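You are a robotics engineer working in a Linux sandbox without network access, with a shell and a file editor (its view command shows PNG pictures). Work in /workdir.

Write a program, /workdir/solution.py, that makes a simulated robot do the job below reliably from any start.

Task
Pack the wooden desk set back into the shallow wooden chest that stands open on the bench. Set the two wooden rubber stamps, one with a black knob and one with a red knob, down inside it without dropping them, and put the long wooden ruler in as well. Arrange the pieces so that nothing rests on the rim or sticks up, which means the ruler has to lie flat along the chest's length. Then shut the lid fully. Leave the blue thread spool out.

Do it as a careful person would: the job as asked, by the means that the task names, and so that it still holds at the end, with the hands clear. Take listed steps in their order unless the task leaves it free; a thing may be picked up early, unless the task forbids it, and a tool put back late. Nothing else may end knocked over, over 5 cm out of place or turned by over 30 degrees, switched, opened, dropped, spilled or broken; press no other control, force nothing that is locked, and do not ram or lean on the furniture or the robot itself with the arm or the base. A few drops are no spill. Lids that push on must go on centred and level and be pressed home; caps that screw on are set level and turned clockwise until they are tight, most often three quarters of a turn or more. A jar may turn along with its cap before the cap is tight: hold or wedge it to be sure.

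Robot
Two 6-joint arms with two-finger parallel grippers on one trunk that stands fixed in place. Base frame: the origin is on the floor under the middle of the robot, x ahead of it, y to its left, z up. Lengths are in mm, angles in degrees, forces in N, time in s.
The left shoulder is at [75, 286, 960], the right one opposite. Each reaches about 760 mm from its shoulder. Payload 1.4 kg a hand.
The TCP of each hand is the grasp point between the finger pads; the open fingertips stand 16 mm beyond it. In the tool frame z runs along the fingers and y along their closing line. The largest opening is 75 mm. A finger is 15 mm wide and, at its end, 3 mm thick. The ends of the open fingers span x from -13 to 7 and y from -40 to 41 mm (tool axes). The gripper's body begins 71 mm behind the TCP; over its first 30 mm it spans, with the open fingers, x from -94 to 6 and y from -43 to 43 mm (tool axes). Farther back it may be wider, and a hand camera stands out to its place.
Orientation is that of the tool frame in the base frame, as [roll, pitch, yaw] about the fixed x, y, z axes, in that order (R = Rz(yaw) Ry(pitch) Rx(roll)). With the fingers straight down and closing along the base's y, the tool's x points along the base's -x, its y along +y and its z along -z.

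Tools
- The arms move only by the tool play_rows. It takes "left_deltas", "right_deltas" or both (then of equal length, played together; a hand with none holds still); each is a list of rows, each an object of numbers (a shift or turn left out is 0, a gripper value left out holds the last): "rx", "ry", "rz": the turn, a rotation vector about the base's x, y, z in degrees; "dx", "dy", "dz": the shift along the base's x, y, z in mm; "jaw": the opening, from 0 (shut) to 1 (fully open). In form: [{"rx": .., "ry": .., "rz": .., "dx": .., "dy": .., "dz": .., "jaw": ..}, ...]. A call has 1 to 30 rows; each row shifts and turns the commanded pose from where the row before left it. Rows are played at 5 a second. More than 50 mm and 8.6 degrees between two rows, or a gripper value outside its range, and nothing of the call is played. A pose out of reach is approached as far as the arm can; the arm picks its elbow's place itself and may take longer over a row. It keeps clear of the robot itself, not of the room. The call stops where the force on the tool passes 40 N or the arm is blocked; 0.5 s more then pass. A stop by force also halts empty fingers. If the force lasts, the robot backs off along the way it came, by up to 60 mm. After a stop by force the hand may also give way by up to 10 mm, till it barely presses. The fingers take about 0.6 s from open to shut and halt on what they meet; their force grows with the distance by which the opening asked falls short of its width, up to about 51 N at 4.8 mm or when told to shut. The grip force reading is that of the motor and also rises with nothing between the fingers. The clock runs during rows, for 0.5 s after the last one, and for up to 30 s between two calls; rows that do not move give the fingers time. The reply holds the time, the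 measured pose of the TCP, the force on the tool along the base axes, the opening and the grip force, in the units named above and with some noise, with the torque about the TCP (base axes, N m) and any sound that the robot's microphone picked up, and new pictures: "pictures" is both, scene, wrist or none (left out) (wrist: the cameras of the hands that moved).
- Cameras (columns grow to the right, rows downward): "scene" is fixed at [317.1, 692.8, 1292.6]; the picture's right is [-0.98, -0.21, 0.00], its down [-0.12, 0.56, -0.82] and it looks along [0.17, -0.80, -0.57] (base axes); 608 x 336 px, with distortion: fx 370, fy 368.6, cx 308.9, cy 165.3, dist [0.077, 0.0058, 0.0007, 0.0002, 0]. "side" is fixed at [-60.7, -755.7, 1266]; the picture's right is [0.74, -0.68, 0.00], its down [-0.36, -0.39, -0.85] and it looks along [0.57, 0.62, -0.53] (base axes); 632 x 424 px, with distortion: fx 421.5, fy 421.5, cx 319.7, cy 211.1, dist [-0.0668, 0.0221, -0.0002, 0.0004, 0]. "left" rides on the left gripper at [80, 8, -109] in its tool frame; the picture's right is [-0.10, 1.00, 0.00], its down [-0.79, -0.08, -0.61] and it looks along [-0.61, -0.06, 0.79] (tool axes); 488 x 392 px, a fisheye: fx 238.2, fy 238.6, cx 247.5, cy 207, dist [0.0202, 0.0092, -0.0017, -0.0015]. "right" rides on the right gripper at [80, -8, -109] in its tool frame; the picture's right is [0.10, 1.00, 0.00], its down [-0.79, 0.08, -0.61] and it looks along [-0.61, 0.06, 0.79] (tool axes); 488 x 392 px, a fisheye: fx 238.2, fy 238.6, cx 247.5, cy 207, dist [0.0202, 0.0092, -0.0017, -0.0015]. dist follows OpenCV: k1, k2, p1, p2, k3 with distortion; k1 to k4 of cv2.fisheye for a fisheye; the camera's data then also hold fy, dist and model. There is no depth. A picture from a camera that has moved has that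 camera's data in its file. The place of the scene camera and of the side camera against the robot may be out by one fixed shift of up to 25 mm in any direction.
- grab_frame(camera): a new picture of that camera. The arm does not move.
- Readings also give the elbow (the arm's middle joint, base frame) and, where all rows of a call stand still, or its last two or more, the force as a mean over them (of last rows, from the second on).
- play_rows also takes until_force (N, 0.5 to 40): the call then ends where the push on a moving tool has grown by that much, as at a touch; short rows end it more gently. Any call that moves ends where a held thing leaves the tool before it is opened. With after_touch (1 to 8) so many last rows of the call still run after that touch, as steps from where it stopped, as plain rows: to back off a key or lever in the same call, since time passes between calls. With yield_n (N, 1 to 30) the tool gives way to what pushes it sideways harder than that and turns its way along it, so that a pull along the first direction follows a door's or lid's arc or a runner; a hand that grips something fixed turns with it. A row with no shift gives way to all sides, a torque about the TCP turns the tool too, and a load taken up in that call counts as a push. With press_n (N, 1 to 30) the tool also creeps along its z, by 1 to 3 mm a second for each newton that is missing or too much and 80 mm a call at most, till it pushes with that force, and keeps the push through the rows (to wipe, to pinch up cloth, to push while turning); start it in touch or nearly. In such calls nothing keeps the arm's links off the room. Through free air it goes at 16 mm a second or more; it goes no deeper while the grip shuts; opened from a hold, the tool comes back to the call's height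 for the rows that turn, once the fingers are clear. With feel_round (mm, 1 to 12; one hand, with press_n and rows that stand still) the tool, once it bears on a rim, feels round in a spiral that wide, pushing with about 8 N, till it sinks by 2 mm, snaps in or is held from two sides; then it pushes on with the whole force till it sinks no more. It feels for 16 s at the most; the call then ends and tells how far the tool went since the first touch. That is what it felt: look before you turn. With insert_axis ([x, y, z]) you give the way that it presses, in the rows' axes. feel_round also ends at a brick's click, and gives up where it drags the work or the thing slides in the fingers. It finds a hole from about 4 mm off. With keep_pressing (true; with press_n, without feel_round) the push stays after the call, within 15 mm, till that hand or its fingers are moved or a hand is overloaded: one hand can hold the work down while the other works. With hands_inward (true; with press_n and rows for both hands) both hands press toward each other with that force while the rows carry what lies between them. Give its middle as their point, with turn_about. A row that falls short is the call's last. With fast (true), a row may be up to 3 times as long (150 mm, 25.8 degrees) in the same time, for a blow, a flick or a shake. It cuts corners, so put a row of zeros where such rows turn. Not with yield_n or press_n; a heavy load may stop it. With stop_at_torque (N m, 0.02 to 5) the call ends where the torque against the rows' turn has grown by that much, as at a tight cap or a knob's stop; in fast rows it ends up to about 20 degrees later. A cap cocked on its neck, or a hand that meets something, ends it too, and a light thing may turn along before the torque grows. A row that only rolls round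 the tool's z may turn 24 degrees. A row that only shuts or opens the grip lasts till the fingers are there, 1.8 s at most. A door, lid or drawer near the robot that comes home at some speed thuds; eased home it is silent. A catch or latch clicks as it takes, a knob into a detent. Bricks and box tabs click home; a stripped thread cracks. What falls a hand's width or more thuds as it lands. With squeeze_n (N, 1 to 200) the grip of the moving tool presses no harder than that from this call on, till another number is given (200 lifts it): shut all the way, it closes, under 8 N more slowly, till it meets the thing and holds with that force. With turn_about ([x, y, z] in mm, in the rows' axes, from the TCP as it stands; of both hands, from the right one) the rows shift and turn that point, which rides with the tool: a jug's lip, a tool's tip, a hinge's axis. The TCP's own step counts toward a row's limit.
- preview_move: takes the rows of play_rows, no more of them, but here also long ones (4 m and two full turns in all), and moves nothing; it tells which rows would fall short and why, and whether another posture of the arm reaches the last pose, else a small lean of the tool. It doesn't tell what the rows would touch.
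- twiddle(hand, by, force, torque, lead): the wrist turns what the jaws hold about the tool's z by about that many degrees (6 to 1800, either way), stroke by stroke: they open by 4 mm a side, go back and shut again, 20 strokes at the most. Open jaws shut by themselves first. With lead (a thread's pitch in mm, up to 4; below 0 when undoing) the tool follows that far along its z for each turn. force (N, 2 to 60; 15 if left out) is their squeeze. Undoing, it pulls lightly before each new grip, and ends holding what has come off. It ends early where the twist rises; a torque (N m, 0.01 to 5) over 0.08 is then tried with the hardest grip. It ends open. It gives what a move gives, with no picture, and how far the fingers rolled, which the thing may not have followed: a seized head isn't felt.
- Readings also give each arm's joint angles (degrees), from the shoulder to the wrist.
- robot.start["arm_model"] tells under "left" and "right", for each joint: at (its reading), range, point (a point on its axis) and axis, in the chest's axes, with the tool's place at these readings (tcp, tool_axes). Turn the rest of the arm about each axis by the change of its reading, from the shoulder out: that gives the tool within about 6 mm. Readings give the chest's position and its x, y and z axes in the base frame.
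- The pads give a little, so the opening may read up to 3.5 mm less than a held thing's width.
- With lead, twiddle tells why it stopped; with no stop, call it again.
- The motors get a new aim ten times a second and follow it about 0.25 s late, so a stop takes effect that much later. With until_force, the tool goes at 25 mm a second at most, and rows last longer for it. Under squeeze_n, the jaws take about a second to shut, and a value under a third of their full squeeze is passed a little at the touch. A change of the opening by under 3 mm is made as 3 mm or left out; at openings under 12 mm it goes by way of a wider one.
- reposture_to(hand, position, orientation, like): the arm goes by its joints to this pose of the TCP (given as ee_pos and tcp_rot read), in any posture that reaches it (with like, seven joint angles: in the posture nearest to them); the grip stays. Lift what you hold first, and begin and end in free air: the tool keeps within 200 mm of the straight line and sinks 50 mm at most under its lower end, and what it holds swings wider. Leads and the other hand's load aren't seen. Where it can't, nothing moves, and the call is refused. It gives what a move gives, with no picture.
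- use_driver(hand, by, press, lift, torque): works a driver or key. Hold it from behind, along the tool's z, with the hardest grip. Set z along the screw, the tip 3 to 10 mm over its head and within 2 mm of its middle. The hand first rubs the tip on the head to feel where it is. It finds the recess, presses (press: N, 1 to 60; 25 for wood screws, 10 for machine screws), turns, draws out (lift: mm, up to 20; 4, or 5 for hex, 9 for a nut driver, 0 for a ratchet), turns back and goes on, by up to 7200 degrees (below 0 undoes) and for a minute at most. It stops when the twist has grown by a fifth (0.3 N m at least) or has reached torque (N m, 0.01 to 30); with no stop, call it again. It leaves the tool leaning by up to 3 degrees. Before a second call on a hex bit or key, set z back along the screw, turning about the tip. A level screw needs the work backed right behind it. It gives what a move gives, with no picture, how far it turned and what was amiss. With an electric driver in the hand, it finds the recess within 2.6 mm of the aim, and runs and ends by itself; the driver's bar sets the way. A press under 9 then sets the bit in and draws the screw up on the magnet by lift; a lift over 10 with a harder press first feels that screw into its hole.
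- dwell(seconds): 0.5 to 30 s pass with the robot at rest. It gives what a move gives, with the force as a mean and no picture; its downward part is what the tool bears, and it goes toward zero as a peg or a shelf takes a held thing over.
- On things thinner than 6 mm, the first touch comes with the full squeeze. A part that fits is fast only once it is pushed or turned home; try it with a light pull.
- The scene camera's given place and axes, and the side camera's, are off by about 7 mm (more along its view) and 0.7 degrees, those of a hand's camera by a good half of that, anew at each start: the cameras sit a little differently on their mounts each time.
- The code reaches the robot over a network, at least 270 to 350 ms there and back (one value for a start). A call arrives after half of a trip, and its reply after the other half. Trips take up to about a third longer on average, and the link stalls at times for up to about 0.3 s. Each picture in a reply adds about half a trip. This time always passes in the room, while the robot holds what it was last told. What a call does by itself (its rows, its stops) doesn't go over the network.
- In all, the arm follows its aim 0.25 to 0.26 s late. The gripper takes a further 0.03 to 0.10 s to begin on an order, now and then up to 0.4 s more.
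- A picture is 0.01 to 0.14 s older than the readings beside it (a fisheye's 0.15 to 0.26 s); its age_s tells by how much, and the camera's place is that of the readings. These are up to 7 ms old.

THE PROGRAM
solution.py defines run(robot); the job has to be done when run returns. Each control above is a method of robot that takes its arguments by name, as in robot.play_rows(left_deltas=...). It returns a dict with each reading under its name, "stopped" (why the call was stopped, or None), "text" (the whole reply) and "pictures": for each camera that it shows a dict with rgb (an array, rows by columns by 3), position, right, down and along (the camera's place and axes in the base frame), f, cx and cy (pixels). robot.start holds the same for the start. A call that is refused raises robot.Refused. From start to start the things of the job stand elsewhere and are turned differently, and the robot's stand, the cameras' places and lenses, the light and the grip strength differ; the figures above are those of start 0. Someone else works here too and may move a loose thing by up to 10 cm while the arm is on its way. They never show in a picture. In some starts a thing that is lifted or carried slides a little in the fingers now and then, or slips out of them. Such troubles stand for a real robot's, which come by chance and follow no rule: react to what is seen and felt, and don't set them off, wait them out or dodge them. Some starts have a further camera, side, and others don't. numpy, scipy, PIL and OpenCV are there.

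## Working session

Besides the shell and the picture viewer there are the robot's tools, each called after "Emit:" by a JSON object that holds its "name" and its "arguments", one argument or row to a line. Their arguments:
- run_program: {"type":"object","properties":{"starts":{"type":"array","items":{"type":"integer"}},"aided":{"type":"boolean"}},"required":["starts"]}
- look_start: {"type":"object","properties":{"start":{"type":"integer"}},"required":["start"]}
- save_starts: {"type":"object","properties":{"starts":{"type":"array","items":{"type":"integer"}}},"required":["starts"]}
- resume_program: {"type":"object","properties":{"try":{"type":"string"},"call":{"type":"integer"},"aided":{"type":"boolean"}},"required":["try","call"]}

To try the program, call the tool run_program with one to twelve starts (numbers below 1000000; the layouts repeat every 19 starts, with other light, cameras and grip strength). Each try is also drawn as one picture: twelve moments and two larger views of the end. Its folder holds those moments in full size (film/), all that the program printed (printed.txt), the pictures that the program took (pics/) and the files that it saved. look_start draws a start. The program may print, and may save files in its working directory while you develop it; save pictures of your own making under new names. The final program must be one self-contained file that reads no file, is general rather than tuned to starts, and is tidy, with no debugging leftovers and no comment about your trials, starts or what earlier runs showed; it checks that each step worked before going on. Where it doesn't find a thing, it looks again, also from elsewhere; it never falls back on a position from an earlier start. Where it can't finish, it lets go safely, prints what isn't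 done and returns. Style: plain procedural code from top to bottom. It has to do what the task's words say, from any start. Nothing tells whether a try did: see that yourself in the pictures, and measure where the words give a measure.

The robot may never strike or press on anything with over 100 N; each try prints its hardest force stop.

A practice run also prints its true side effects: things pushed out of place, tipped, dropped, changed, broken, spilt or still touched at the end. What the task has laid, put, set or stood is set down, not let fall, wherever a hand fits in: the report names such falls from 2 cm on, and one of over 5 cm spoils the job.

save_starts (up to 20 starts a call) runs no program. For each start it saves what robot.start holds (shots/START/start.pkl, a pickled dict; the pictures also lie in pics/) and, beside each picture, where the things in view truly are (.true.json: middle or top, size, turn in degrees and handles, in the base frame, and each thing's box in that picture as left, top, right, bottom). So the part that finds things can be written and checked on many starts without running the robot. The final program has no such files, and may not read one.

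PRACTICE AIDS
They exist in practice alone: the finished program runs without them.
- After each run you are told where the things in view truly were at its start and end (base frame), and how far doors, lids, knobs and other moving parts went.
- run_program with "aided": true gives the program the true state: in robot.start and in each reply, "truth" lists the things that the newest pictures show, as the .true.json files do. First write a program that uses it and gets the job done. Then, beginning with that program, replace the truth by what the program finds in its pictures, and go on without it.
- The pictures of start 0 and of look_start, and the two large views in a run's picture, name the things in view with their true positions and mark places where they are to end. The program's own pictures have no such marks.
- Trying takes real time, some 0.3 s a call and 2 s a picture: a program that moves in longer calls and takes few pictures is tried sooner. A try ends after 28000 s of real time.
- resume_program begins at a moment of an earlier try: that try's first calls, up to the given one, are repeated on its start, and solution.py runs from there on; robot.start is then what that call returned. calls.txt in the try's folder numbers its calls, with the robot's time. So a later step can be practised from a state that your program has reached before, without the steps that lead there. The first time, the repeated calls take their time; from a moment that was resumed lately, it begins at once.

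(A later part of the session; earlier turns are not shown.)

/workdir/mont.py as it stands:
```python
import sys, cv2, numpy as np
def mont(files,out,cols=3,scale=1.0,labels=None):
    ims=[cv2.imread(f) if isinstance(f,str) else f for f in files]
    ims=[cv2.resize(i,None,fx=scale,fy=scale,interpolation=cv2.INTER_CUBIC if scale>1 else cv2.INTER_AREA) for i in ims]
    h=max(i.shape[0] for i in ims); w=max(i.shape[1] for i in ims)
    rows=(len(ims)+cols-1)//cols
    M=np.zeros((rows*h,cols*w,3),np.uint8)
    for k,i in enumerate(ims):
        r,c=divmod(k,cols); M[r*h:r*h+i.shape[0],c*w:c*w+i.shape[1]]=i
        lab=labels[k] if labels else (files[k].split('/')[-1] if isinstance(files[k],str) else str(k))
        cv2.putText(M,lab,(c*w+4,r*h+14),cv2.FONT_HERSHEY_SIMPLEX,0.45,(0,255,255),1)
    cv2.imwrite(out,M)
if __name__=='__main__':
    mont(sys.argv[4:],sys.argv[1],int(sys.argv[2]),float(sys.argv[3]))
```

```bash
cd /workdir && cat src/e_job.py
```

```text
# ------------------------------------------------------------------ looking about

def obstacles(things, without=None):
    """The chest's walls and lid, the end of the work area and the upright things, as boxes."""
    boxes = chest_boxes()
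    boxes[4] = ([0, WORK_END - 100, 0], [400, 100, 250], np.eye(3))
    for name in (*COLOURS, "spool"):
        if name != without and things[name] is not None:
            boxes.append((things[name], [17, 17, 45 if name == "spool" else STAMP_HEIGHT], np.eye(3)))
    return boxes


def take_turn(arms, arm):
    """Clears the work area for this arm."""
    for other in arms.values():
        if other is not arm:
            park(other)


def look_at(arms, arm, x, y, height=210, swing=0, lean=5):
    """A view of a place from well above, or from as near to that as the arm gets."""
    take_turn(arms, arm)
    heading = heading_to(arm, np.array([x, y, 0.0]))
    for back in range(0, 400, 20):
        pos = np.array([x, y, height]) - back * turn(heading * Z) @ X
        rot = pointing(heading + swing, max(lean, min(back / 2, 20)))
        if strain(arm, pos, rot) < 0:
            break
    travel(arm, pos, rot, 15)
    view = look(arm)
    if view["quality"] < GOOD_MATCH and abs(y) < HALF_Y:
        find_chest(arm, view)
    return view


def seek_chest(arms, arm):
    """Looks ahead from one place after another till the chest is recognised."""
    take_turn(arms, arm)
    rise(arm)
    for ahead, inward, lean in ((220, 150, 5), (260, 230, 15), (260, 30, 15), (300, 130, 25)):
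        pos = arm["base"] + [ahead, -inward * np.sign(arm["base"][1]), 20]
        go(arm, *true_pose(arm, pos, pointing(0, lean), arm["errors"]), 20)
        view = look(arm)
        find_chest(arm, view)
        if view["quality"] > FAIR_MATCH:
            return
    raise Unfinished("the open chest is nowhere to be seen")


def get_bearings(arms, arm):
    """Learns the arm's errors from views of the whole chest, with the wrist turned between them."""
    side = np.sign(arm["base"][1])
    poses = ((-60, 120, 330, 0, 5), (-60, 200, 250, -50, 15), (-50, 150, 220, 0, 25))
    for _ in range(3):
        views = [look_at(arms, arm, x, y * side, height, swing * side, lean) for x, y, height, swing, lean in poses]
        if min(view["quality"] for view in views[1:]) > FAIR_MATCH:
            return
        seek_chest(arms, arm)
    raise Unfinished("the chest is not seen clearly enough")


def note(arm, view, things, names):
    """Updates the places of these things and of the spool from a view; returns those not seen."""
    spool, unseen = find_spool(arm, view), []
    if spool is not None:
        things["spool"] = spool
    for name in names:
        seen = find_ruler(arm, view, things[name]) if name == "ruler" else find_stamp(arm, view, name, things[name])
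        if seen is None:
            unseen.append(name)
        else:
            things[name] = seen
    return unseen


def survey(arms, things, names, lookouts):
    """Looks from one place after another till these things are seen; the rest count as lost."""
    for side, x, y in lookouts:
        if names:
            names = note(arms[side], look_at(arms, arms[side], x, y), things, names)
    things.update(dict.fromkeys(names))


def look_back(arm, things, name):
    """Lifts the hand and sees where the thing now is."""
    rise(arm)
    if note(arm, look(arm), things, [name]):
        things[name] = None


def still_there(arm, things, name):
    """Looks again from close by; True if the thing is about where it was thought to be."""
    before = things[name]
    return not note(arm, look(arm), things, [name]) and np.linalg.norm(things[name] - before) < 25


# ------------------------------------------------------------------ carrying

def grip(arm, width, squeeze):
    """Shuts the fingers; True if they hold something of this width."""
    set_jaw(arm, 0, 1, squeeze)
    play(arm, [{"dx": 0.0}] * 2)
    return abs(arm["gap"] - width) < 3.5


def lower(arm, height):
    """Lets the hand down to a height, or till what it holds stands on something."""
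    for _ in range(4):
        above = tool_pose(arm)[0][2] - height
        if above < 1.5 or not shift(arm, -(above + 4) * Z, 4) or tool_pose(arm)[0][2] - height > above - 1:
            return


def carry(arms, arm, pos, rot, approach):
    """Brings the held thing to a pose by way of these offsets, or failing that back to where it was."""
    goals = [(pos, rot, approach)] * 3 + [(*tool_pose(arm), ((0, 0, 60), (0, 0, 12)))]
    shift(arm, 40 * Z, 8)
    for pos, rot, approach in goals:
        if play(arm, [{"dx": 0.0}]) and arm["gap"] < 10:
            return
        if not travel(arm, pos + approach[0], rot):
            continue
        if in_chest(pos) and look(arm)["quality"] < FAIR_MATCH:
            get_bearings(arms, arm)
        elif all(go(arm, pos + offset, rot, 2.5, 12) for offset in approach[1:]):
            break
    lower(arm, pos[2])


# ------------------------------------------------------------------ stamps

def knob_hold(arm, place, lean, boxes):
    """The easiest tool axes for holding a stamp that stands at this place, with their ease."""
    hand, pos = hand_points(STAMP_GAP), place + KNOB_HEIGHT * Z
    holds = [(swing, pointing(heading_to(arm, place) + swing, lean)) for swing in range(-75, 76, 15)]
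    return max(((ease(arm, pos, rot, hand, boxes) - abs(swing) / 15, rot) for swing, rot in holds),
               key=lambda hold: hold[0])


def plan_stamp(arms, things, colour):
    """Arm, axes at the pick, spot and axes there; a spot for the other arm if none is final."""
    boxes, place = obstacles(things, colour), things[colour]
    others = [things[c] for c in COLOURS if c != colour and things[c] is not None]
    plans = []
    for arm, lean in itertools.product(arms.values(), (20, 28, 35)):
        pick_ease, pick = knob_hold(arm, place, lean, boxes)
        for x, y in (*STAMP_SPOTS, *RELAY_SPOTS) if pick_ease > 0 else ():
            spot = np.array([x, y, FLOOR])
            if all(np.linalg.norm(spot - taken) > 80 for taken in (place, *others)):
                put_ease, put = knob_hold(arm, spot, lean, boxes)
                worth = min(pick_ease, put_ease) + pick_ease / 10 + (20 if (x, y) in STAMP_SPOTS else 0)
                if put_ease > 8:
                    plans.append((worth, arm, pick, spot, put))
    if not plans:
        raise Unfinished(f"the {colour} stamp is out of reach")
    return max(plans, key=lambda plan: plan[0])[1:]


def pick_stamp(arm, things, colour, rot):
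    """Closes in on the knob, looking again at each stage, and grips it; True if it is held."""
    set_jaw(arm, STAMP_GAP)
    if not travel(arm, things[colour] + (KNOB_HEIGHT + 90) * Z, rot):
        return False
    for height in (35, 0, 0, 0):
        if not still_there(arm, things, colour):
            return False
        pos = things[colour] + (KNOB_HEIGHT + height) * Z
        if miss(arm, pos, rot) < 4:
            break
        if not go(arm, np.r_[pos[:2], tool_pose(arm)[0][2]], rot, 4, 15) or not go(arm, pos, rot, 2, 15):
            return False
    return grip(arm, 2 * KNOB_RADIUS, 25)


def stamp_packed(place):
    return place is not None and in_chest(place) and place[0] > STAMP_SPOTS[0][0] - 20


def pack_stamp(arms, things, colour):
    for _ in range(8):
        if things[colour] is None:
            survey(arms, things, [colour], BENCH_LOOKOUTS[:1] + CHEST_LOOKOUTS + BENCH_LOOKOUTS[1:])
        if things[colour] is None:
            raise Unfinished(f"the {colour} stamp is nowhere to be seen")
        if stamp_packed(things[colour]):
            return
        arm, pick, spot, put = plan_stamp(arms, things, colour)
        take_turn(arms, arm)
        if pick_stamp(arm, things, colour, pick):
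            held_at = tool_pose(arm)[0][2] - things[colour][2]
            carry(arms, arm, spot + held_at * Z, put, ((0, 0, 30), (0, 0, 12)))
            things[colour] = spot
        set_jaw(arm, STAMP_GAP, 4)
        look_back(arm, things, colour)
    raise Unfinished(f"the {colour} stamp is not in its place")


# ------------------------------------------------------------------ ruler

def ruler_line(ruler):
    """Points along the middle of a ruler, which is given as x, y, z and heading."""
    return ruler[:3] + np.linspace(-0.5, 0.5, 25)[:, None] * RULER_LENGTH * (turn(ruler[3] * Z) @ X)


def pinch_pose(ruler, off, lean, roll=0.0):
    """The pose that has the fingertips at the edges of a ruler, off its middle by so much."""
    rot = pointing(ruler[3], lean, -roll)
    return ruler[:3] - off * turn(ruler[3] * Z) @ X - TIP * rot[:, 2], rot


def laying(roll):
    """Where the ruler is let go when the hand is rolled toward the robot by so much."""
    return np.array([-58 + 1.3 * roll, WALL - HALF_Y + END_ROOM + RULER_LENGTH / 2,
                     FLOOR + 3 + RULER_WIDTH / 2 * np.sin(np.radians(roll)), 90])


def plan_ruler(arm, things):
    """Where to take the ruler from, how to pinch it, and the roll for laying it down."""
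    hand, boxes, ruler = hand_points(RULER_GAP), obstacles(things), things["ruler"]
    narrow = hand_points(RULER_WIDTH + 10)
    goals = [np.array([x, DRAG_Y, 0, heading]) for x in range(-50, 51, 10) for heading in (90, 80)]
    places = [ruler] + [goal for goal in goals if clearance(ruler_line(goal), boxes[4:]) > RULER_WIDTH / 2 + 12]
    plans = []
    for off, lean in ((40, 5), (60, 10), (80, 15), (100, 20)):
        put_ease, roll = max((min(ease(arm, *pinch_pose(laying(roll), off, lean, roll), narrow, boxes), 13)
                              - roll / 10, roll) for roll in range(0, 31, 5))
        for place in places if put_ease > 3 else ():
            pick_ease = ease(arm, *pinch_pose(place - [0, 0, PRESS, 0], off, lean), hand, boxes)
            effort = 0 if place is ruler else 10 + np.linalg.norm((place - ruler) * [1, 1, 0, 3]) / 10
            if pick_ease > (4 if place is ruler else 13):
                plans.append((min(pick_ease, 13) + 2 * put_ease - effort - off / 50, place, off, lean, roll))
    if not plans:
        raise Unfinished("the ruler cannot be brought into the chest")
    return max(plans, key=lambda plan: plan[0])[1:]


def hover_over_ruler(arm, things, pose_at):
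    """Closes in on the ruler till the fingertips hang just over it; False if it has moved."""
    pos, rot = pose_at(things["ruler"])
    if not travel(arm, pos + 70 * Z, rot):
        return False
    for _ in range(3):
        if not still_there(arm, things, "ruler"):
            return False
        pos, rot = pose_at(things["ruler"])
        if miss(arm, pos + 14 * Z, rot) < 4:
            return True
        go(arm, pos + 14 * Z, rot, 2, 15)
    return miss(arm, pos + 14 * Z, rot) < 6


def drag_ruler(arm, things, goal):
    """Draws the ruler over the bench with both fingertips on its top."""
    def pose_at(ruler):
        for lean in (25, 32, 38, 44):
            rot = pointing(ruler[3] - 90, lean)
            pos = ruler[:3] + 3 * Z - TIP * rot[:, 2]
            if strain(arm, pos - PRESS * Z, rot) < -5:
                break
        return pos, rot

    set_jaw(arm, FULL_GAP)
    if hover_over_ruler(arm, things, pose_at):
        pos, rot = pose_at(things["ruler"])
        way, spin = goal[:3] - things["ruler"][:3], turn((goal[3] - things["ruler"][3]) * Z)
        tip = TIP * rot[:, 2]
        poses = [(pos - PRESS * Z, rot), (pos + tip + way - spin @ tip - PRESS * Z, spin @ rot)]
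        play(arm, rows_through(arm, poses, 8))
        shift(arm, 40 * Z, 10)
        things["ruler"] = goal


def pinch_ruler(arm, things, off, lean):
    """Takes the ruler by its long edges; True if it is held."""
    set_jaw(arm, RULER_GAP)
    if not hover_over_ruler(arm, things, lambda ruler: pinch_pose(ruler, off, lean)):
        return False
    shift(arm, -(14 + PRESS) * Z, 6)
    return grip(arm, RULER_WIDTH - 1, 40)


def ruler_packed(ruler):
    return ruler is not None and in_chest(ruler_line(ruler)[1:-1]).all() and abs(ruler[3] - 90) < 20


def pack_ruler(arms, things):
    arm = arms["right"]
    for _ in range(10):
        if things["ruler"] is None:
            survey(arms, things, ["ruler"], BENCH_LOOKOUTS[:1] + CHEST_LOOKOUTS + BENCH_LOOKOUTS[1:])
        if things["ruler"] is None:
            raise Unfinished("the ruler is nowhere to be seen")
        if ruler_packed(things["ruler"]):
            return
        take_turn(arms, arm)
        place, off, lean, roll = plan_ruler(arm, things)
        if place is not things["ruler"]:
            drag_ruler(arm, things, place)
        elif pinch_ruler(arm, things, off, lean):
            carry(arms, arm, *pinch_pose(laying(roll), off, lean, roll), ((0, 25, 110), (0, 25, 60), (0, 0, 14)))
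            things["ruler"] = laying(roll)
        set_jaw(arm, max(arm["gap"], RULER_WIDTH + 10), 3)
        look_back(arm, things, "ruler")
    raise Unfinished("the ruler is not in the chest")


# ------------------------------------------------------------------ lid

def fork(rot, y, lid):
    """The place and opening at which the lid's free edge lies loosely between the fingers."""
    inward, _, outward = turn(lid * Y).T
    along = unit(rot[:, 2] * [1, 0, 1])
    side, across = np.sign(along @ outward), np.cross(along, Y)
    gap = (2 * LID_HALF[2] + SLACK + BITE * abs(along @ outward)) / (along @ inward)
    corner = HINGE + turn(lid * Y) @ (LID_MIDDLE + LID_HALF * [-1, 0, side]) + y * Y
    return corner + BITE * along - side * (gap - SLACK) / 2 * across - TIP * rot[:, 2], gap


def fork_on_rim(rot, y, gap, x):
    """The place at which the lower fingertip bears lightly on the front rim, at this x."""
    across = np.cross(unit(rot[:, 2] * [1, 0, 1]), Y)
    return np.array([x, y, RIM + 4]) + gap / 2 * across - TIP * rot[:, 2]


def plan_fork(arms):
    """The arm, tool axes and place along the lid that reach best through its whole swing."""
    plans = []
    for arm, lean, tilt, y in itertools.product(arms.values(), (37, 41, 45), (-10, -20), (70, 110, 150, 190)):
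        side = np.sign(arm["base"][1])
        rot = turn(-lean * Y) @ pointing(-90 * side, tilt)
        path = [fork(rot, y * side, lid)[0] for lid in (LID_OPEN, 60, 45, 30, 15)]
        path += [path[0] + 55 * Z, fork_on_rim(rot, y * side, 60, -HALF_X - 16)]
        plans.append((max(-8, *(strain(arm, pos, rot) for pos in path)) - lean / 2, arm, rot, y * side))
    return min(plans, key=lambda plan: plan[0])[1:]


def straddle_lid(arm, rot, y):
    """Brings the open fingers down on both sides of the lid's free edge; True if they got there."""
    set_jaw(arm, FULL_GAP)
    pos = fork(rot, y, LID_OPEN)[0] - 2 * X
    for offset in ([-60, 0, 70], [-10, 0, 70]):
        if not travel(arm, pos + offset, rot) or look(arm)["quality"] < FAIR_MATCH:
            return False
    return go(arm, pos + 35 * Z, rot, 3, 12) and go(arm, pos, rot, 4, 10)


def lower_lid(arm, rot, y):
    """Swings the lid down between the fingers, then lets it slide off the lower one."""
    for lid in (88, 82, 76, 70, 62, 54, 46, 38, 30, 22, 15, 9, 5):
        pos, gap = fork(rot, y, lid)
        if gap > arm["gap"]:
            set_jaw(arm, gap, 1)
        move(arm, pos, rot, 10)
        set_jaw(arm, gap, 1)
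    move(arm, fork_on_rim(rot, y, arm["gap"], 6 - HALF_X), rot, 2)
    shift(arm, [-42, 0, -3], 1.5)
    move(arm, np.array([15 - HALF_X, y, CLEAR_HEIGHT + 10]), turn(25 * Y) @ rot, 15)


def press_lid(arm, y):
    """Presses lightly on the lid near its free edge; returns how far above shut the fingers stop."""
    top = np.array([-90, y, HINGE[2] + LID_MIDDLE[2] + LID_HALF[2]])
    rot = min((pointing(heading_to(arm, top), lean) for lean in (5, 15, 25)), key=lambda axes: strain(arm, top, axes))
    set_jaw(arm, 20)
    travel(arm, top - TIP * rot[:, 2] + 60 * Z, rot)
    move(arm, top - TIP * rot[:, 2] - 22 * Z, rot, 6)
    pos, rot = tool_pose(arm)
    shift(arm, 70 * Z)
    return (pos + TIP * rot[:, 2] - top)[2]


def shut_lid(arms):
    for _ in range(3):
        arm, rot, y = plan_fork(arms)
        take_turn(arms, arm)
        if straddle_lid(arm, rot, y):
            lower_lid(arm, rot, y)
            height = press_lid(arm, y)
            if height > 12:
                raise Unfinished("something keeps the lid from shutting")
            if height > -8:
                return
        shift(arm, [-40, 0, 60])
        get_bearings(arms, arm)
    raise Unfinished("the lid is still open")


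# ------------------------------------------------------------------ the job

def pack(arms):
    """Puts the stamps and the ruler in, till a look into the chest shows all three in place."""
    things = dict.fromkeys((*COLOURS, "ruler", "spool"))
    survey(arms, things, [*COLOURS, "ruler"], BENCH_LOOKOUTS)
    for _ in range(3):
        for colour in COLOURS:
            pack_stamp(arms, things, colour)
        pack_ruler(arms, things)
        survey(arms, things, [*COLOURS, "ruler"], CHEST_LOOKOUTS)
        if ruler_packed(things["ruler"]) and all(stamp_packed(things[colour]) for colour in COLOURS):
            return
    raise Unfinished("the pieces do not all lie in the chest")


def run(robot):
    arms = {side: new_arm(robot, side) for side in ("left", "right")}
    try:
        for side, arm in arms.items():
            view = new_view(arm, robot.start["pictures"][side])
            arm["tips_found"] = find_fingertips(arm, view)
            find_chest(arm, view)
            if view["quality"] < FAIR_MATCH:
                seek_chest(arms, arm)
        for arm in arms.values():
            get_bearings(arms, arm)
        pack(arms)
        shut_lid(arms)
        print("Done: the stamps and the ruler are in the chest, and its lid is shut.")
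    except (Unfinished, robot.Refused) as reason:
        print(f"Not done: {reason}; the lid is not shut.")
    for arm in arms.values():
        park(arm)
```

```bash
cd /workdir && cat dev/log.py && cat lib.py && cat ov.py && ls runs | tail -20
```

```text
# ---- development harness
import pickle as _pk, sys as _sys
_LOG=[]; _S={'truth':{}, 'c':None,'looks':[]}
np.set_printoptions(linewidth=200,suppress=True,precision=1)
def _digest(r):
    T=r.get('truth') if isinstance(r,dict) else None
    if not T: return
    t=_S['truth']
    for e in T:
        if e['name']=='silverware chest' and 'top' in e and _S['c'] is None: _S['c']=np.array([*e['top'][:2],455.])
    c=_S['c']; st=[e for e in T if e['name']=='rubber stamp']; _S['now']=set()
    for i,e in enumerate(st):
        p=np.array(e['centre'])-c
        if len(st)==2: n=COLOURS[i]
        else: n=min(COLOURS,key=lambda k:np.linalg.norm(t[k]['p']-p) if k in t else 1e9)
        t[n]=dict(p=p,yaw=e['yaw'],tilt=e['tilt'],foot=e['foot_top_z'][0]-455); _S['now'].add(n)
    for e in T:
        if e['name']=='ruler': t['ruler']=dict(p=np.array(e['centre'])-c,yaw=e['yaw'],tilt=e['tilt'],foot=e['foot_top_z'][0]-455); _S['now'].add('ruler')
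        if e['name']=='silverware chest lid': t['lid']=e['now']
        if e['name']=='silverware chest' and 'top' in e: t['chest']=(np.array(e['top'][:2])-c[:2],e['yaw'])
def _state():
    t=_S['truth']
    return ' '.join('%s(%d,%d,%d y%d t%d)'%(n[:2],*t[n]['p'][:2],t[n]['foot'],t[n]['yaw'],t[n]['tilt']) for n in('black','red','ruler') if n in t)+(' lid %s'%t['lid'] if 'lid' in t else '')+(' CHEST %s %s'%t['chest'] if 'chest' in t and (np.abs(t['chest'][0]).max()>0 or t['chest'][1]!=-90) else '')
class _Robot:
    def __init__(s,r): s.r=r; s.start=r.start; s.Refused=r.Refused; _digest(r.start); s.n=0
    def __getattr__(s,name):
        def f(**k):
            r=getattr(s.r,name)(**k); s.n+=1; _digest(r); _S['t']=r.get('t',_S.get('t')); _S['n']=s.n
            if r.get('stopped'): _p('STOP',r['stopped'][8:90],_state())
            _watch()
            for l in r.get('text','').split('\n'):
                if 'heard' in l: _p('HEARD',l[l.index('heard'):][:80])
                elif ':' not in l[:24] and 'joints allow' not in l and 'picture' not in l and 'stopped' not in l and l.strip(): _p('NOTE',l[:170])
            _LOG.append((name,k,{a:b for a,b in r.items() if a!='pictures'}))
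            return r
        return f
_OUT=[]
def _watch():
    t=_S['truth']; old=_S.setdefault('old',{})
    for n in('black','red','ruler'):
        if n in t:
            o=old.get(n); old[n]=t[n]
            if o and o['foot']<15 and t[n]['foot']<15 and np.linalg.norm(o['p']-t[n]['p'])>15: _p('MOVED',n,o['p'][:2],t[n]['p'][:2],t[n]['yaw'])
            if o and t[n]['tilt']>14 and abs(o['tilt']-t[n]['tilt'])>6 and n!='ruler': _p('TILT',n,t[n]['tilt'])
def _p(*a): _OUT.append('[%s %s] '%(_S.get('n',0),_S.get('t',0))+' '.join(str(x) for x in a))
def _short(x):
    if isinstance(x,dict): return x['side'] if 'side' in x else ('%.2f/%.2f'%(x.get('dbg',0),x.get('dbg2',0)) if 'rgb' in x else '')
    if isinstance(x,np.ndarray): return str(x) if x.ndim==1 else 'R'
    if isinstance(x,(list,tuple)): return '('+','.join(_short(y) for y in x)+')' if len(x)<8 else '..'
    if isinstance(x,float): return '%.1f'%x
    return '' if callable(x) else str(x)
def _trace(name):
    f=globals()[name]
    def g(*a,**k):
        r=f(*a,**k); arm=a[0] if isinstance(a[0],dict) and 'side' in a[0] else None
        _p(name,*[_short(x) for x in a if not isinstance(x,list)],'->',_short(r),('at %s gap %s'%(tool_pose(arm)[0],arm['gap'])) if arm and 'find' not in name else ''); return r
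    globals()[name]=g
_look=look
def look(arm,*a,**k):
    p0=tool_pose(arm)[0]; v=_look(arm,*a,**k); p1=tool_pose(arm)[0]
    _S['looks'].append(dict(n=_S['n'],arm={k:v for k,v in arm.items() if k!='robot'},view={k:x for k,x in v.items() if k in('rgb','f','fy','cx','cy','dist','camera','quality')},truth={k:x for k,x in _S['truth'].items()},caller=_sys._getframe(1).f_code.co_name))
    _p('  look#%d'%(len(_S['looks'])-1),arm['side'],p1,'q %.2f'%v['quality'],'inn',p1-p0,'gap',arm['gap'],_state()); return v
_go=go
def go(arm,pos,rot,*a,**k):
    n=_S.get('n',0); r=_go(arm,pos,rot,*a,**k); p,R=tool_pose(arm)
    _p('    go',pos,r,'calls',_S.get('n',0)-n,'err',p-pos,turn_vector(R@rot.T)); return r
for _n in _TRACE: _trace(_n)
_run=run
def run(robot):
    try: _run(_Robot(robot))
    finally:
        _p('END',_state()); open('trace.txt','w').write('\n'.join(_OUT)+'\n')
        _pk.dump(dict(log=_LOG,looks=_S['looks'],c=_S['c']),open('log.pkl','wb'))
        print('t',_S.get('t'),'calls',_S.get('n'),'looks',len(_S['looks']),[l[:110] for l in _OUT if any(w in l for w in('STOP','HEARD','NOTE','MOVED','TILT'))][:8])
import glob,pickle,sys,time
for f in sorted(glob.glob('/workdir/src/[a-z]_*.py')): exec(compile(open(f).read(),f,'exec'))
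from mont import mont
np.set_printoptions(linewidth=200,suppress=True,precision=1)
def bgr(pic,sc=1):
    i=np.ascontiguousarray(pic['rgb'][...,::-1])
    return cv2.resize(i,None,fx=sc,fy=sc,interpolation=cv2.INTER_CUBIC) if sc!=1 else i.copy()
def dots(i,uv,sc=1,col=(0,255,0),r=14):
    for u in np.reshape(uv,(-1,2)):
        if np.abs(u).max()<3000: cv2.circle(i,tuple((((u+.5)*sc-.5)*16).astype(int)),r,col,-1,cv2.LINE_AA,4)
    return i
def load_start(s): return pickle.load(open(f'/workdir/shots/{s}/start.pkl','rb'))
def chest_of(s):
    import json
    for f in glob.glob(f'/workdir/shots/{s}/pics/*.true.json'):
        d=json.load(open(f)); d=d if isinstance(d,list) else d.get('things',d.get('truth'))
        for t in d:
            if t['name']=='silverware chest': return np.array([*t['top'][:2],455.])

class FakeRobot:
    def __init__(s,start): s.start=start
def load_run(n):
    d=glob.glob(f'/workdir/runs/{n}*')[0] if not n.startswith('/') else n
    return pickle.load(open(d+'/log.pkl','rb'))
def view_of(l):
    v=new_view(l['arm'],l['view']); v['quality']=l['view']['quality']; return v
def overlay(l,sc=1,lid=92,cam=None):
    v=view_of(l); i=bgr(v,sc); i=(255*(i/255)**0.7).astype(np.uint8)
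    dots(i,visible_edges(v,cam or v['camera'])[1],sc,r=10); return i
from lib import *
L=load_run(sys.argv[1])['looks']; idx=[int(a) for a in sys.argv[4:]] or range(len(L))
mont([overlay(L[i],float(sys.argv[3])) for i in idx],'v/m.png',int(sys.argv[2]),labels=['%d q%.2f'%(i,L[i]['view']['quality']) for i in idx])
007_start5
007_start7
007_start9
008_start1
008_start4
009_start1
009_start4
010_start1
010_start4
011_start4
012_start0
012_start12
012_start2
012_start5
012_start6
012_start7
013_start101
013_start102
013_start103
013_start104
```

```bash
cd /workdir && sed -n 1,200p runs/013_start103/trace.txt | cut -c1-220
```

```text
[0 0] find_fingertips left 0.00/0.00 -> True 
[0 0] find_chest left 0.00/0.00 -> None 
[0 0] find_fingertips right 0.00/0.00 -> True 
[0 0] find_chest right 0.00/0.00 -> None 
[1 2.5]     go [-257.9 -424.2  519.3] True calls 1 err [ 1.6  1.4 -1.2] [ 0.2  0.2 -0.1]
[2 5.0]     go [-60. 120. 330.] True calls 1 err [-2.2  0.2  2.5] [0.3 0.1 0.2]
[2 5.0]     go [-60. 120. 330.] True calls 0 err [-2.2  0.2  2.5] [0.3 0.1 0.2]
[3 6.1]   look#0 left [-63.8 126.2 339.4] q 0.78 inn [-1.6  6.1  6.9] gap 75.1 bl(-100,-325,0 y-90 t0) re(-100,-445,0 y-90 t0) ru(0,-425,0 y-90 t0) lid 92.0
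[4 8.7]     go [-60. 200. 250.] True calls 1 err [ 4.9 -0.8  2.5] [ 0.3 -0.6  0. ]
[4 8.7]     go [-60. 200. 250.] True calls 0 err [ 4.9 -0.8  2.5] [ 0.3 -0.6  0. ]
[5 9.8]   look#1 left [-55.6 204.3 248.9] q 0.74 inn [-0.5  5.  -3.6] gap 75.1 bl(-100,-325,0 y-90 t0) re(-100,-445,0 y-90 t0) ru(0,-425,0 y-90 t0) lid 92.0
[6 12.6]     go [-50. 150. 220.] True calls 1 err [ 0.3 -0.2 -0.3] [-1.  -0.7 -1. ]
[6 12.6]     go [-50. 150. 220.] True calls 0 err [ 0.3 -0.2 -0.3] [-1.  -0.7 -1. ]
[7 13.7]   look#2 left [-50.5 151.4 218.9] q 0.75 inn [-0.9  1.5 -0.8] gap 75.1 bl(-100,-325,0 y-90 t0) re(-100,-445,0 y-90 t0) ru(0,-425,0 y-90 t0) lid 92.0
[8 16.9]     go [-256.1  251.3  528.9] True calls 1 err [-5.3 -2.9 -8.5] [-0.1  1.4  0.4]
[9 20.2]     go [ -76.4 -131.5  330. ] True calls 1 err [-0.2 -1.5  6. ] [ 0.5 -0.5 -0.3]
[9 20.2]     go [ -76.4 -131.5  330. ] True calls 0 err [-0.2 -1.5  6. ] [ 0.5 -0.5 -0.3]
[10 21.4]   look#3 right [ -59.9 -141.1  341.3] q 0.81 inn [16.7 -8.   5.3] gap 75.1 bl(-100,-325,0 y-90 t0) re(-100,-445,0 y-90 t0) ru(0,-425,0 y-90 t0) lid 92.0
[11 24.1]     go [ -60. -200.  250.] True calls 1 err [3.1 2.  1.2] [-0.5 -0.9  0.3]
[11 24.1]     go [ -60. -200.  250.] True calls 0 err [3.1 2.  1.2] [-0.5 -0.9  0.3]
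[12 25.3]   look#4 right [ -59.5 -197.7  251.2] q 0.78 inn [-2.6  0.3 -0.1] gap 75.1 bl(-100,-325,0 y-90 t0) re(-100,-445,0 y-90 t0) ru(0,-425,0 y-90 t0) lid 92.0
[13 28.0]     go [ -50. -150.  220.] True calls 1 err [ 1.7 -1.   2.3] [ 0.8 -0.3  0.2]
[13 28.0]     go [ -50. -150.  220.] True calls 0 err [ 1.7 -1.   2.3] [ 0.8 -0.3  0.2]
[14 29.1]   look#5 right [ -48.6 -151.7  222. ] q 0.75 inn [-0.3 -0.6 -0.4] gap 75.1 bl(-100,-325,0 y-90 t0) re(-100,-445,0 y-90 t0) ru(0,-425,0 y-90 t0) lid 92.0
[15 32.1]     go [ -60. -400.  210.] True calls 1 err [-2.   0.9 -3.1] [0.1 0.1 0.2]
[15 32.1]     go [ -60. -400.  210.] True calls 0 err [-2.   0.9 -3.1] [0.1 0.1 0.2]
[16 33.2]   look#6 right [ -59.8 -397.8  207.3] q 0.83 inn [2.1 1.3 0.3] gap 75.1 bl(-100,-325,0 y-90 t0) re(-100,-445,0 y-90 t0) ru(0,-425,0 y-90 t0) lid 92.0
[16 33.2] find_stamp right 0.72/0.57 black None -> [-100.8 -328.5    1.1] 
[16 33.2] find_stamp right 0.78/0.61 red None -> [-100.9 -447.1    1.2] 
[16 33.2] find_ruler right 1.55/0.61 None -> [  -2.  -428.1    0.    90. ] 
[16 33.2] plan_stamp   black -> (right,R,[  55.  -160.    13.5],R) 
[18 38.9]     go [-100.8 -328.5  175. ] True calls 1 err [ 5.7 -0.4  1.1] [ 0.2 -0.4 -0.6]
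[20 41.3]     go [-100.8 -328.5  151.1] True calls 2 err [-0.7  0.1 -1.1] [-0.2  0.   0.2]
[21 42.4]   look#7 right [-101.2 -328.4  149.4] q 0.79 inn [ 0.3  0.  -0.5] gap 56.3 bl(-100,-325,0 y-90 t0) re(-100,-445,0 y-90 t0) ru(0,-425,0 y-90 t0) lid 92.0
[21 42.4] find_stamp right 0.39/0.64 black [-100.8 -328.5    1.1] -> [-102.  -326.4    2.4] 
[21 42.4]     go [-102.  -326.4  149.4] True calls 0 err [ 0.8 -2.   0. ] [-0.3  0.   0.1]
[22 44.6]     go [-102.  -326.4   97.4] True calls 1 err [-0.3  0.   1. ] [-0.2  0.   0.3]
[23 45.8]   look#8 right [-102.1 -326.3   97.6] q 0.81 inn [ 0.2  0.1 -0.8] gap 56.3 bl(-100,-325,0 y-90 t0) re(-100,-445,0 y-90 t0) ru(0,-425,0 y-90 t0) lid 92.0
[23 45.8] find_stamp right 0.41/0.68 black [-102.  -326.4    2.4] -> [-101.9 -326.3    1.8] 
[23 45.8]     go [-101.9 -326.3   97.6] True calls 0 err [-0.3 -0.   0. ] [-0.2  0.   0.3]
[24 47.8]     go [-101.9 -326.3   61.8] True calls 1 err [1.2 0.  0.1] [ 0.  -0.2  0.3]
[25 49.0]   look#9 right [-100.2 -325.9   61.7] q 0.81 inn [ 0.4  0.3 -0.3] gap 56.3 bl(-100,-325,0 y-90 t0) re(-100,-445,0 y-90 t0) ru(0,-425,0 y-90 t0) lid 92.0
[25 49.0] find_stamp right 0.44/0.73 black [-101.9 -326.3    1.8] -> [-100.1 -326.6   -0.5] 
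[27 53.3] pick_stamp right  black R -> True at [ -99.8 -326.1   61.6] gap 27.8
[31 60.7]     go [  55. -160.  175.] True calls 1 err [2.9 0.2 7.7] [ 0.4 -0.6  0.4]
[32 62.4]     go [  55.  -160.   105.6] True calls 1 err [ 0.1 -0.4  0.5] [ 0.1  0.3 -0.2]
[33 63.5]   look#10 right [  54.6 -160.6  105.9] q 0.66 inn [-0.6 -0.2 -0.3] gap 27.8 bl(53,-161,42 y-91 t1) re(-100,-445,0 y-90 t0) ru(0,-425,0 y-90 t0) lid 92.0
[34 65.2]     go [  55.  -160.    87.6] True calls 1 err [-0.6 -0.9 -0.6] [-0.2 -0.  -0.2]
[35 66.9] lower right 75.6 -> None at [  58.2 -158.6   74.6] gap 27.8
[35 66.9] carry  right [  55.  -160.    75.6] R ((0,0,30),(0,0,12)) -> None 
[38 72.2]   look#11 right [  50.  -162.4  162. ] q 0.74 inn [-0.7 -0.2 -1. ] gap 55.7 bl(56,-160,12 y-91 t0) re(-100,-445,0 y-90 t0) ru(0,-425,0 y-90 t0) lid 92.0
[38 72.2] find_stamp right 0.44/0.53 black [  55.  -160.    13.5] -> [  55.6 -160.1   16. ] 
[38 72.2] plan_stamp   red -> (right,R,[ -50.  -140.    13.5],R) 
[41 78.5]     go [-100.9 -447.1  175. ] True calls 1 err [-3.1  3.4  1.9] [-0.1  0.4 -0.1]
[43 81.0]     go [-100.9 -447.1  151.2] True calls 2 err [-0.8 -0.5 -1.2] [-0.1  0.1  0.3]
[44 82.1]   look#12 right [-101.6 -447.4  150.2] q 0.69 inn [0.2 0.3 0.2] gap 55.7 bl(56,-160,12 y-91 t0) re(-100,-445,0 y-90 t0) ru(0,-425,0 y-90 t0) lid 92.0
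[44 82.1] find_stamp right 0.34/0.66 red [-100.9 -447.1    1.2] -> [-101.2 -448.4    1.8] 
[44 82.1]     go [-101.2 -448.4  150.2] True calls 0 err [-0.4  0.9  0. ] [-0.1  0.2  0.3]
[45 84.3]     go [-101.2 -448.4   96.8] True calls 1 err [1.1 0.8 0.6] [ 0.2 -0.2  0.3]
[46 85.5]   look#13 right [ -99.8 -447.4   96.8] q 0.69 inn [ 0.3  0.2 -0.6] gap 55.7 bl(56,-160,12 y-91 t0) re(-100,-445,0 y-90 t0) ru(0,-425,0 y-90 t0) lid 92.0
[46 85.5] find_stamp right 0.38/0.70 red [-101.2 -448.4    1.8] -> [-103.2 -448.     2.6] 
[46 85.5]     go [-103.2 -448.    96.8] True calls 0 err [3.4 0.6 0. ] [ 0.2 -0.2  0.3]
[47 87.5]     go [-103.2 -448.    62.6] True calls 1 err [0.8 0.2 0.7] [ 0.2 -0.2 -0.1]
[48 88.6]   look#14 right [-102.6 -448.    62.9] q 0.69 inn [-0.2 -0.2 -0.4] gap 55.7 bl(56,-160,12 y-91 t0) re(-100,-445,0 y-90 t0) ru(0,-425,0 y-90 t0) lid 92.0
[48 88.6] find_stamp right 0.46/0.74 red [-103.2 -448.     2.6] -> [-101.6 -448.     1.3] 
[50 93.0] pick_stamp right  red R -> True at [-100.3 -449.2   62.7] gap 27.8
[54 101.0]     go [ -50. -140.  175.] True calls 1 err [ 4.9 -2.5  8.5] [ 0.2 -0.8 -0.5]
[55 102.7]     go [ -50.  -140.   104.9] True calls 1 err [ 1.  -1.3  0.4] [-0.1  0.3 -0.1]
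[56 103.8]   look#15 right [ -48.2 -140.3  105.4] q 0.67 inn [0.8 1.  0.1] gap 27.8 bl(56,-160,12 y-91 t0) re(-49,-142,41 y-50 t1) ru(0,-425,0 y-90 t0) lid 92.0
[59 107.9]     go [ -50.  -140.    86.9] True calls 3 err [ 0.1  0.3 -0.5] [-0.  -0.1  0.2]
[60 109.6] lower right 74.9 -> None at [ -49.6 -139.1   75.9] gap 27.8
[60 109.6] carry  right [ -50.  -140.    74.9] R ((0,0,30),(0,0,12)) -> None 
[63 114.8]   look#16 right [ -53.5 -141.5  162.8] q 0.70 inn [-0.2 -0.  -0.2] gap 56.0 bl(56,-160,12 y-91 t0) re(-51,-141,12 y-50 t0) ru(0,-425,0 y-90 t0) lid 92.0
[63 114.8] find_stamp right 0.45/0.64 red [ -50.  -140.    13.5] -> [ -52.  -141.5   16.4] 
[63 114.8] plan_stamp   red -> (left,R,[55.  70.  13.5],R) 
[65 119.9]     go [-259.3 -416.1  526.3] True calls 1 err [0.2 5.4 3.8] [ 0.1  0.3 -0.1]
[67 125.8]     go [ -52.  -141.5  175. ] True calls 1 err [0.2 1.7 7.1] [-0.7 -0.1  0.4]
[68 126.9]     go [ -52.  -141.5  166.4] True calls 1 err [ 1.  -0.6 -0.4] [ 0.   0.1 -0.1]
[69 128.1]   look#17 left [ -42.  -140.8  164.6] q 0.75 inn [ 9.   1.4 -1.4] gap 56.3 bl(56,-160,12 y-91 t0) re(-51,-141,12 y-50 t0) ru(0,-425,0 y-90 t0) lid 92.0
[69 128.1] find_stamp left 0.46/0.70 red [ -52.  -141.5   16.4] -> [ -52.9 -141.7   16.8] 
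[71 131.1]     go [ -52.9 -141.7  164.6] True calls 2 err [-1.4  1.4 -2.6] [ 0.4  0.1 -0.1]
[74 135.4]     go [ -52.9 -141.7  111.8] True calls 3 err [ 0.6 -0.6 -0.1] [-0.1 -0.   0.1]
[75 136.5]   look#18 left [ -51.2 -142.   111.1] q 0.66 inn [ 1.1  0.3 -0.7] gap 56.3 bl(56,-160,12 y-91 t0) re(-51,-141,12 y-50 t0) ru(0,-425,0 y-90 t0) lid 92.0
[75 136.5] find_stamp left 0.61/0.77 red [ -52.9 -141.7   16.8] -> [ -52.3 -140.9   16. ] 
[75 136.5]     go [ -52.3 -140.9  111.1] True calls 0 err [ 1.2 -1.1  0. ] [ 0.  -0.   0.1]
[76 138.5]     go [ -52.3 -140.9   76. ] True calls 1 err [-0.3  0.1 -1.8] [0.2 0.1 0.2]
[77 139.6]   look#19 left [ -52.3 -141.    74. ] q 0.66 inn [ 0.4 -0.2 -0.2] gap 56.3 bl(56,-160,12 y-91 t0) re(-51,-141,12 y-50 t0) ru(0,-425,0 y-90 t0) lid 92.0
[77 139.6] find_stamp left 0.22/0.72 red [ -52.3 -140.9   16. ] -> [ -50.5 -142.4   14.8] 
[79 143.9] pick_stamp left  red R -> True at [ -52.4 -141.3   73.9] gap 27.8
[83 151.0]     go [ 55.  70. 175.] True calls 1 err [ 2.6 -2.2 12.5] [-0.5 -1.  -0. ]
[84 152.9]     go [ 55.   70.  102.6] True calls 1 err [-0.2  0.5 -0.8] [-0.   0.6 -0.1]
[85 153.9]   look#20 left [ 54.7  70.7 102. ] q 0.73 inn [-0.1  0.2  0.3] gap 27.8 bl(56,-160,12 y-91 t0) re(57,68,41 y-41 t1) ru(0,-425,0 y-90 t0) lid 92.0
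[86 155.7]     go [55.  70.  84.6] True calls 1 err [-0.7 -0.6 -0.1] [ 0.   0.3 -0.1]
[87 157.4] lower left 72.6 -> None at [57.9 69.1 72.3] gap 27.8
[87 157.4] carry  left [55.  70.  72.6] R ((0,0,30),(0,0,12)) -> None 
[90 162.9]   look#21 left [ 51.9  70.4 161.5] q 0.77 inn [-0.2  0.2  0.2] gap 56.0 bl(56,-160,12 y-91 t0) re(61,67,12 y-41 t0) ru(0,-425,0 y-90 t0) lid 92.0
[90 162.9] find_stamp left 0.61/0.67 red [55.  70.  13.5] -> [57.5 68.3 14.9] 
[92 167.8]     go [-258.2  245.3  527.4] True calls 1 err [-0.4 -3.   2.4] [-0.2  0.3 -0.1]
[92 167.8] plan_ruler right  -> ([ -20. -402.    0.   80.],40,5,30) at [-259.  -410.7  530.2] gap 56.0
[94 173.1]     go [  -8.8 -428.1  175. ] True calls 1 err [-0.1 -3.7  6.6] [-0.3 -0.4  0.2]
[95 175.1]     go [  -8.8 -428.1   87.5] True calls 1 err [ 1.5 -1.8  1.4] [ 0.  -0.  -0.1]
[96 176.3]   look#22 right [  -7.1 -429.8   89.1] q 0.79 inn [0.1 0.1 0.1] gap 74.8 bl(56,-160,12 y-91 t0) re(61,67,12 y-41 t0) ru(0,-425,0 y-90 t0) lid 92.0
[96 176.3] find_ruler right 1.39/0.00 [  -2.  -428.1    0.    90. ] -> [   0.  -428.1    0.    90. ] 
[97 179.4]     go [  -6.8 -428.1   31.5] True calls 1 err [ 1.3  0.2 -1.4] [ 0.1 -0.2 -0.1]
[98 180.6]   look#23 right [  -5.3 -428.1   30.3] q 0.67 inn [ 0.1 -0.1  0.2] gap 74.8 bl(56,-160,12 y-91 t0) re(61,67,12 y-41 t0) ru(0,-425,0 y-90 t0) lid 92.0
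[98 180.6] find_ruler right 0.84/0.00 [   0.  -428.1    0.    90. ] -> [  -1.  -428.1    0.    90. ] 
[98 180.6] hover_over_ruler right   -> True at [  -5.3 -428.1   30.3] gap 74.8
[99 184.5] MOVED ruler [   0. -425.] [  14. -407.] -94.0
[100 186.3] MOVED ruler [  14. -407.] [ -22. -402.] -94.0
[100 186.3] drag_ruler right  [ -20. -402.    0.   80.] -> None at [ -32.9 -401.9   35.6] gap 74.8
[103 191.3]   look#24 right [ -30.3 -401.3  175.6] q 0.73 inn [-0.9  0.1  0. ] gap 74.8 bl(56,-160,12 y-91 t0) re(61,67,12 y-41 t0) ru(-22,-402,0 y-94 t0) lid 92.0
[103 191.3] find_ruler right 1.67/0.00 [ -20. -402.    0.   80.] -> [ -21.1 -403.9    0.    86. ] 
[103 191.3] plan_ruler right  -> ([ -21.1 -403.9    0.    86. ],60,10,15) at [ -30.3 -401.3  175.6] gap 74.8
[105 198.3]     go [ -25.5 -466.5  175. ] True calls 1 err [6.7 1.7 9.7] [ 0.9 -0.3  0. ]
[106 200.2]     go [ -25.5 -466.5   85.8] True calls 1 err [-1.2 -0.4  1.5] [0.2 0.5 0.1]
[107 201.3]   look#25 right [ -26.9 -466.9   86.9] q 0.00 inn [-0.1  0.1 -0.4] gap 55.1 bl(56,-160,12 y-91 t0) re(61,67,12 y-41 t0) ru(-22,-402,0 y-94 t0) lid 92.0
[107 201.3] find_ruler right 1.36/0.00 [ -21.1 -403.9    0.    86. ] -> [ -22.2 -406.9    0.    86. ] 
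[109 205.4]     go [ -26.6 -469.5   29.8] True calls 2 err [ 0.5  0.2 -0.7] [-0.2  0.   0.1]
[110 206.6]   look#26 right [ -26.  -469.3   29.1] q 0.00 inn [ 0.1 -0.   0.1] gap 55.1 bl(56,-160,12 y-91 t0) re(61,67,12 y-41 t0) ru(-22,-402,0 y-94 t0) lid 92.0
[110 206.6] find_ruler right 1.30/0.00 [ -22.2 -406.9    0.    86. ] -> [ -22.5 -409.8    0.    86. ] 
[110 206.6] hover_over_ruler right   -> True at [ -26.  -469.3   29.1] gap 55.1
[113 213.1] pinch_ruler right  60 10 -> True at [ -18.8 -471.7   15.3] gap 32.8
[114 215.1] MOVED ruler [ -15. -403.] [ -35. -400.] -94.0
[117 222.0]     go [-42.6 -93.  175. ] True calls 1 err [ 3.8  0.1 11.6] [ 0.4 -0.4  0.3]
[118 223.5]     go [-42.6 -93.  146.1] True calls 1 err [-1.3 -1.8 -0.9] [-0.3  0.2 -0.1]
[119 224.6]   look#27 right [-44.  -94.7 145.2] q 0.69 inn [-0.1  0.  -0. ] gap 32.8 bl(56,-160,12 y-91 t0) re(61,67,12 y-41 t0) ru(-40,-30,122 y-91 t15) lid 92.0
[120 226.8]     go [-42.6 -93.   96.1] True calls 1 err [-0.2  0.8 -0.3] [-0.1 -0.  -0.1]
[126 234.4]     go [ -42.6 -118.    50.1] True calls 6 err [-0.2 -0.5  0. ] [0.  0.2 0. ]
[128 238.1] lower right 36.1 -> None at [ -29.4 -109.6   35.5] gap 32.8
[128 238.1] carry  right [ -42.6 -118.    36.1] R ((0,25,110),(0,25,60),(0,0,14)) -> None 
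[131 243.0]   look#28 right [ -34.5 -114.7  159.9] q 0.71 inn [-0.3 -0.6 -0.3] gap 43.5 bl(56,-160,12 y-91 t0) re(61,67,12 y-41 t0) ru(-25,-43,12 y-90 t0) lid 92.0
[131 243.0] find_ruler right 1.37/0.00 [-38.5 -55.2  20.9  90. ] -> [-22.9 -44.2  13.5  89.7] 
[133 248.2]     go [ -14.4 -120.4  210. ] True calls 1 err [-6.   0.2 -3.5] [-0.5  0.4  0.6]
[133 248.2]     go [ -14.4 -120.4  210. ] True calls 0 err [-6.   0.2 -3.5] [-0.5  0.4  0.6]
[134 249.3]   look#29 right [ -20.8 -120.3  206.4] q 0.78 inn [-0.4 -0.1 -0.1] gap 43.5 bl(56,-160,12 y-91 t0) re(61,67,12 y-41 t0) ru(-25,-43,12 y-90 t0) lid 92.0
[134 249.3] find_stamp right 0.50/0.50 black [  55.6 -160.1   16. ] -> [  54.3 -161.4   16.1] 
[134 249.3] find_stamp right 0.71/0.63 red [57.5 68.3 14.9] -> [64.1 66.4 13.5] 
[134 249.3] find_ruler right 1.39/0.63 [-22.9 -44.2  13.5  89.7] -> [-21.  -43.2  13.5  90. ] 
[134 249.3] plan_fork  -> (left,R,110.0) 
[135 254.4]     go [-259.5 -416.3  526.3] True calls 1 err [5.7 3.5 7.3] [-0.1 -0.5 -0.4]
[137 259.9]     go [ 89.  107.2 405.1] True calls 1 err [-2.5  6.1  4.7] [0.2 0.  0.6]
[138 261.0]     go [ 89.  107.2 405.1] True calls 1 err [ 1.  -0.6  1.5] [ 0.  -0.6  0. ]
[139 262.0]   look#30 left [ 88.5 108.  406. ] q 0.73 inn [-1.5  1.4 -0.6] gap 74.8 bl(56,-160,12 y-91 t0) re(61,67,12 y-41 t0) ru(-25,-43,12 y-90 t0) lid 92.0
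[140 263.9]     go [139.  107.2 405.1] True calls 1 err [ 0.2 -4.5  1.8] [-0.4 -0.3 -0.5]
[140 263.9]     go [139.  107.2 405.1] True calls 0 err [ 0.2 -4.5  1.8] [-0.4 -0.3 -0.5]
[141 264.9]   look#31 left [138.8 102.3 406.7] q 0.76 inn [-0.3 -0.4 -0.3] gap 74.8 bl(56,-160,12 y-91 t0) re(61,67,12 y-41 t0) ru(-25,-43,12 y-90 t0) lid 92.0
[142 267.1]     go [149.  107.2 370.1] True calls 1 err [-2.2  0.9 -1. ] [ 0.1  0.7 -0. ]
[143 268.8]     go [149.  107.2 335.1] True calls 1 err [ 2.  -0.6 -1.2] [0.  0.3 0. ]
[143 268.8] straddle_lid left R 110.0 -> True at [150.9 106.7 334. ] gap 74.8
[177 321.2] HEARD heard: thud
[178 323.2] lower_lid left R 110.0 -> None at [-126.1  113.2  180.5] gap 61.2
[180 329.5]     go [-94.  111.  185.4] True calls 1 err [-3.7 -0.1 -2. ] [ 0.9  0.7 -0.4]
[180 329.5]     go [-94.  111.  185.4] True calls 0 err [-3.7 -0.1 -2. ] [ 0.9  0.7 -0.4]
[182 334.9] press_lid left 110.0 -> 1.9 at [-86.6 108.6 176.8] gap 20.3
[183 337.9]     go [-260.2  246.5  524.7] True calls 1 err [-1.4 -0.3 -0.8] [-0.2  0.8  0.4]
[183 337.9] END bl(56,-160,12 y-91 t0) re(61,67,12 y-41 t0) ru(-25,-43,12 y-90 t0) lid -0.0
```

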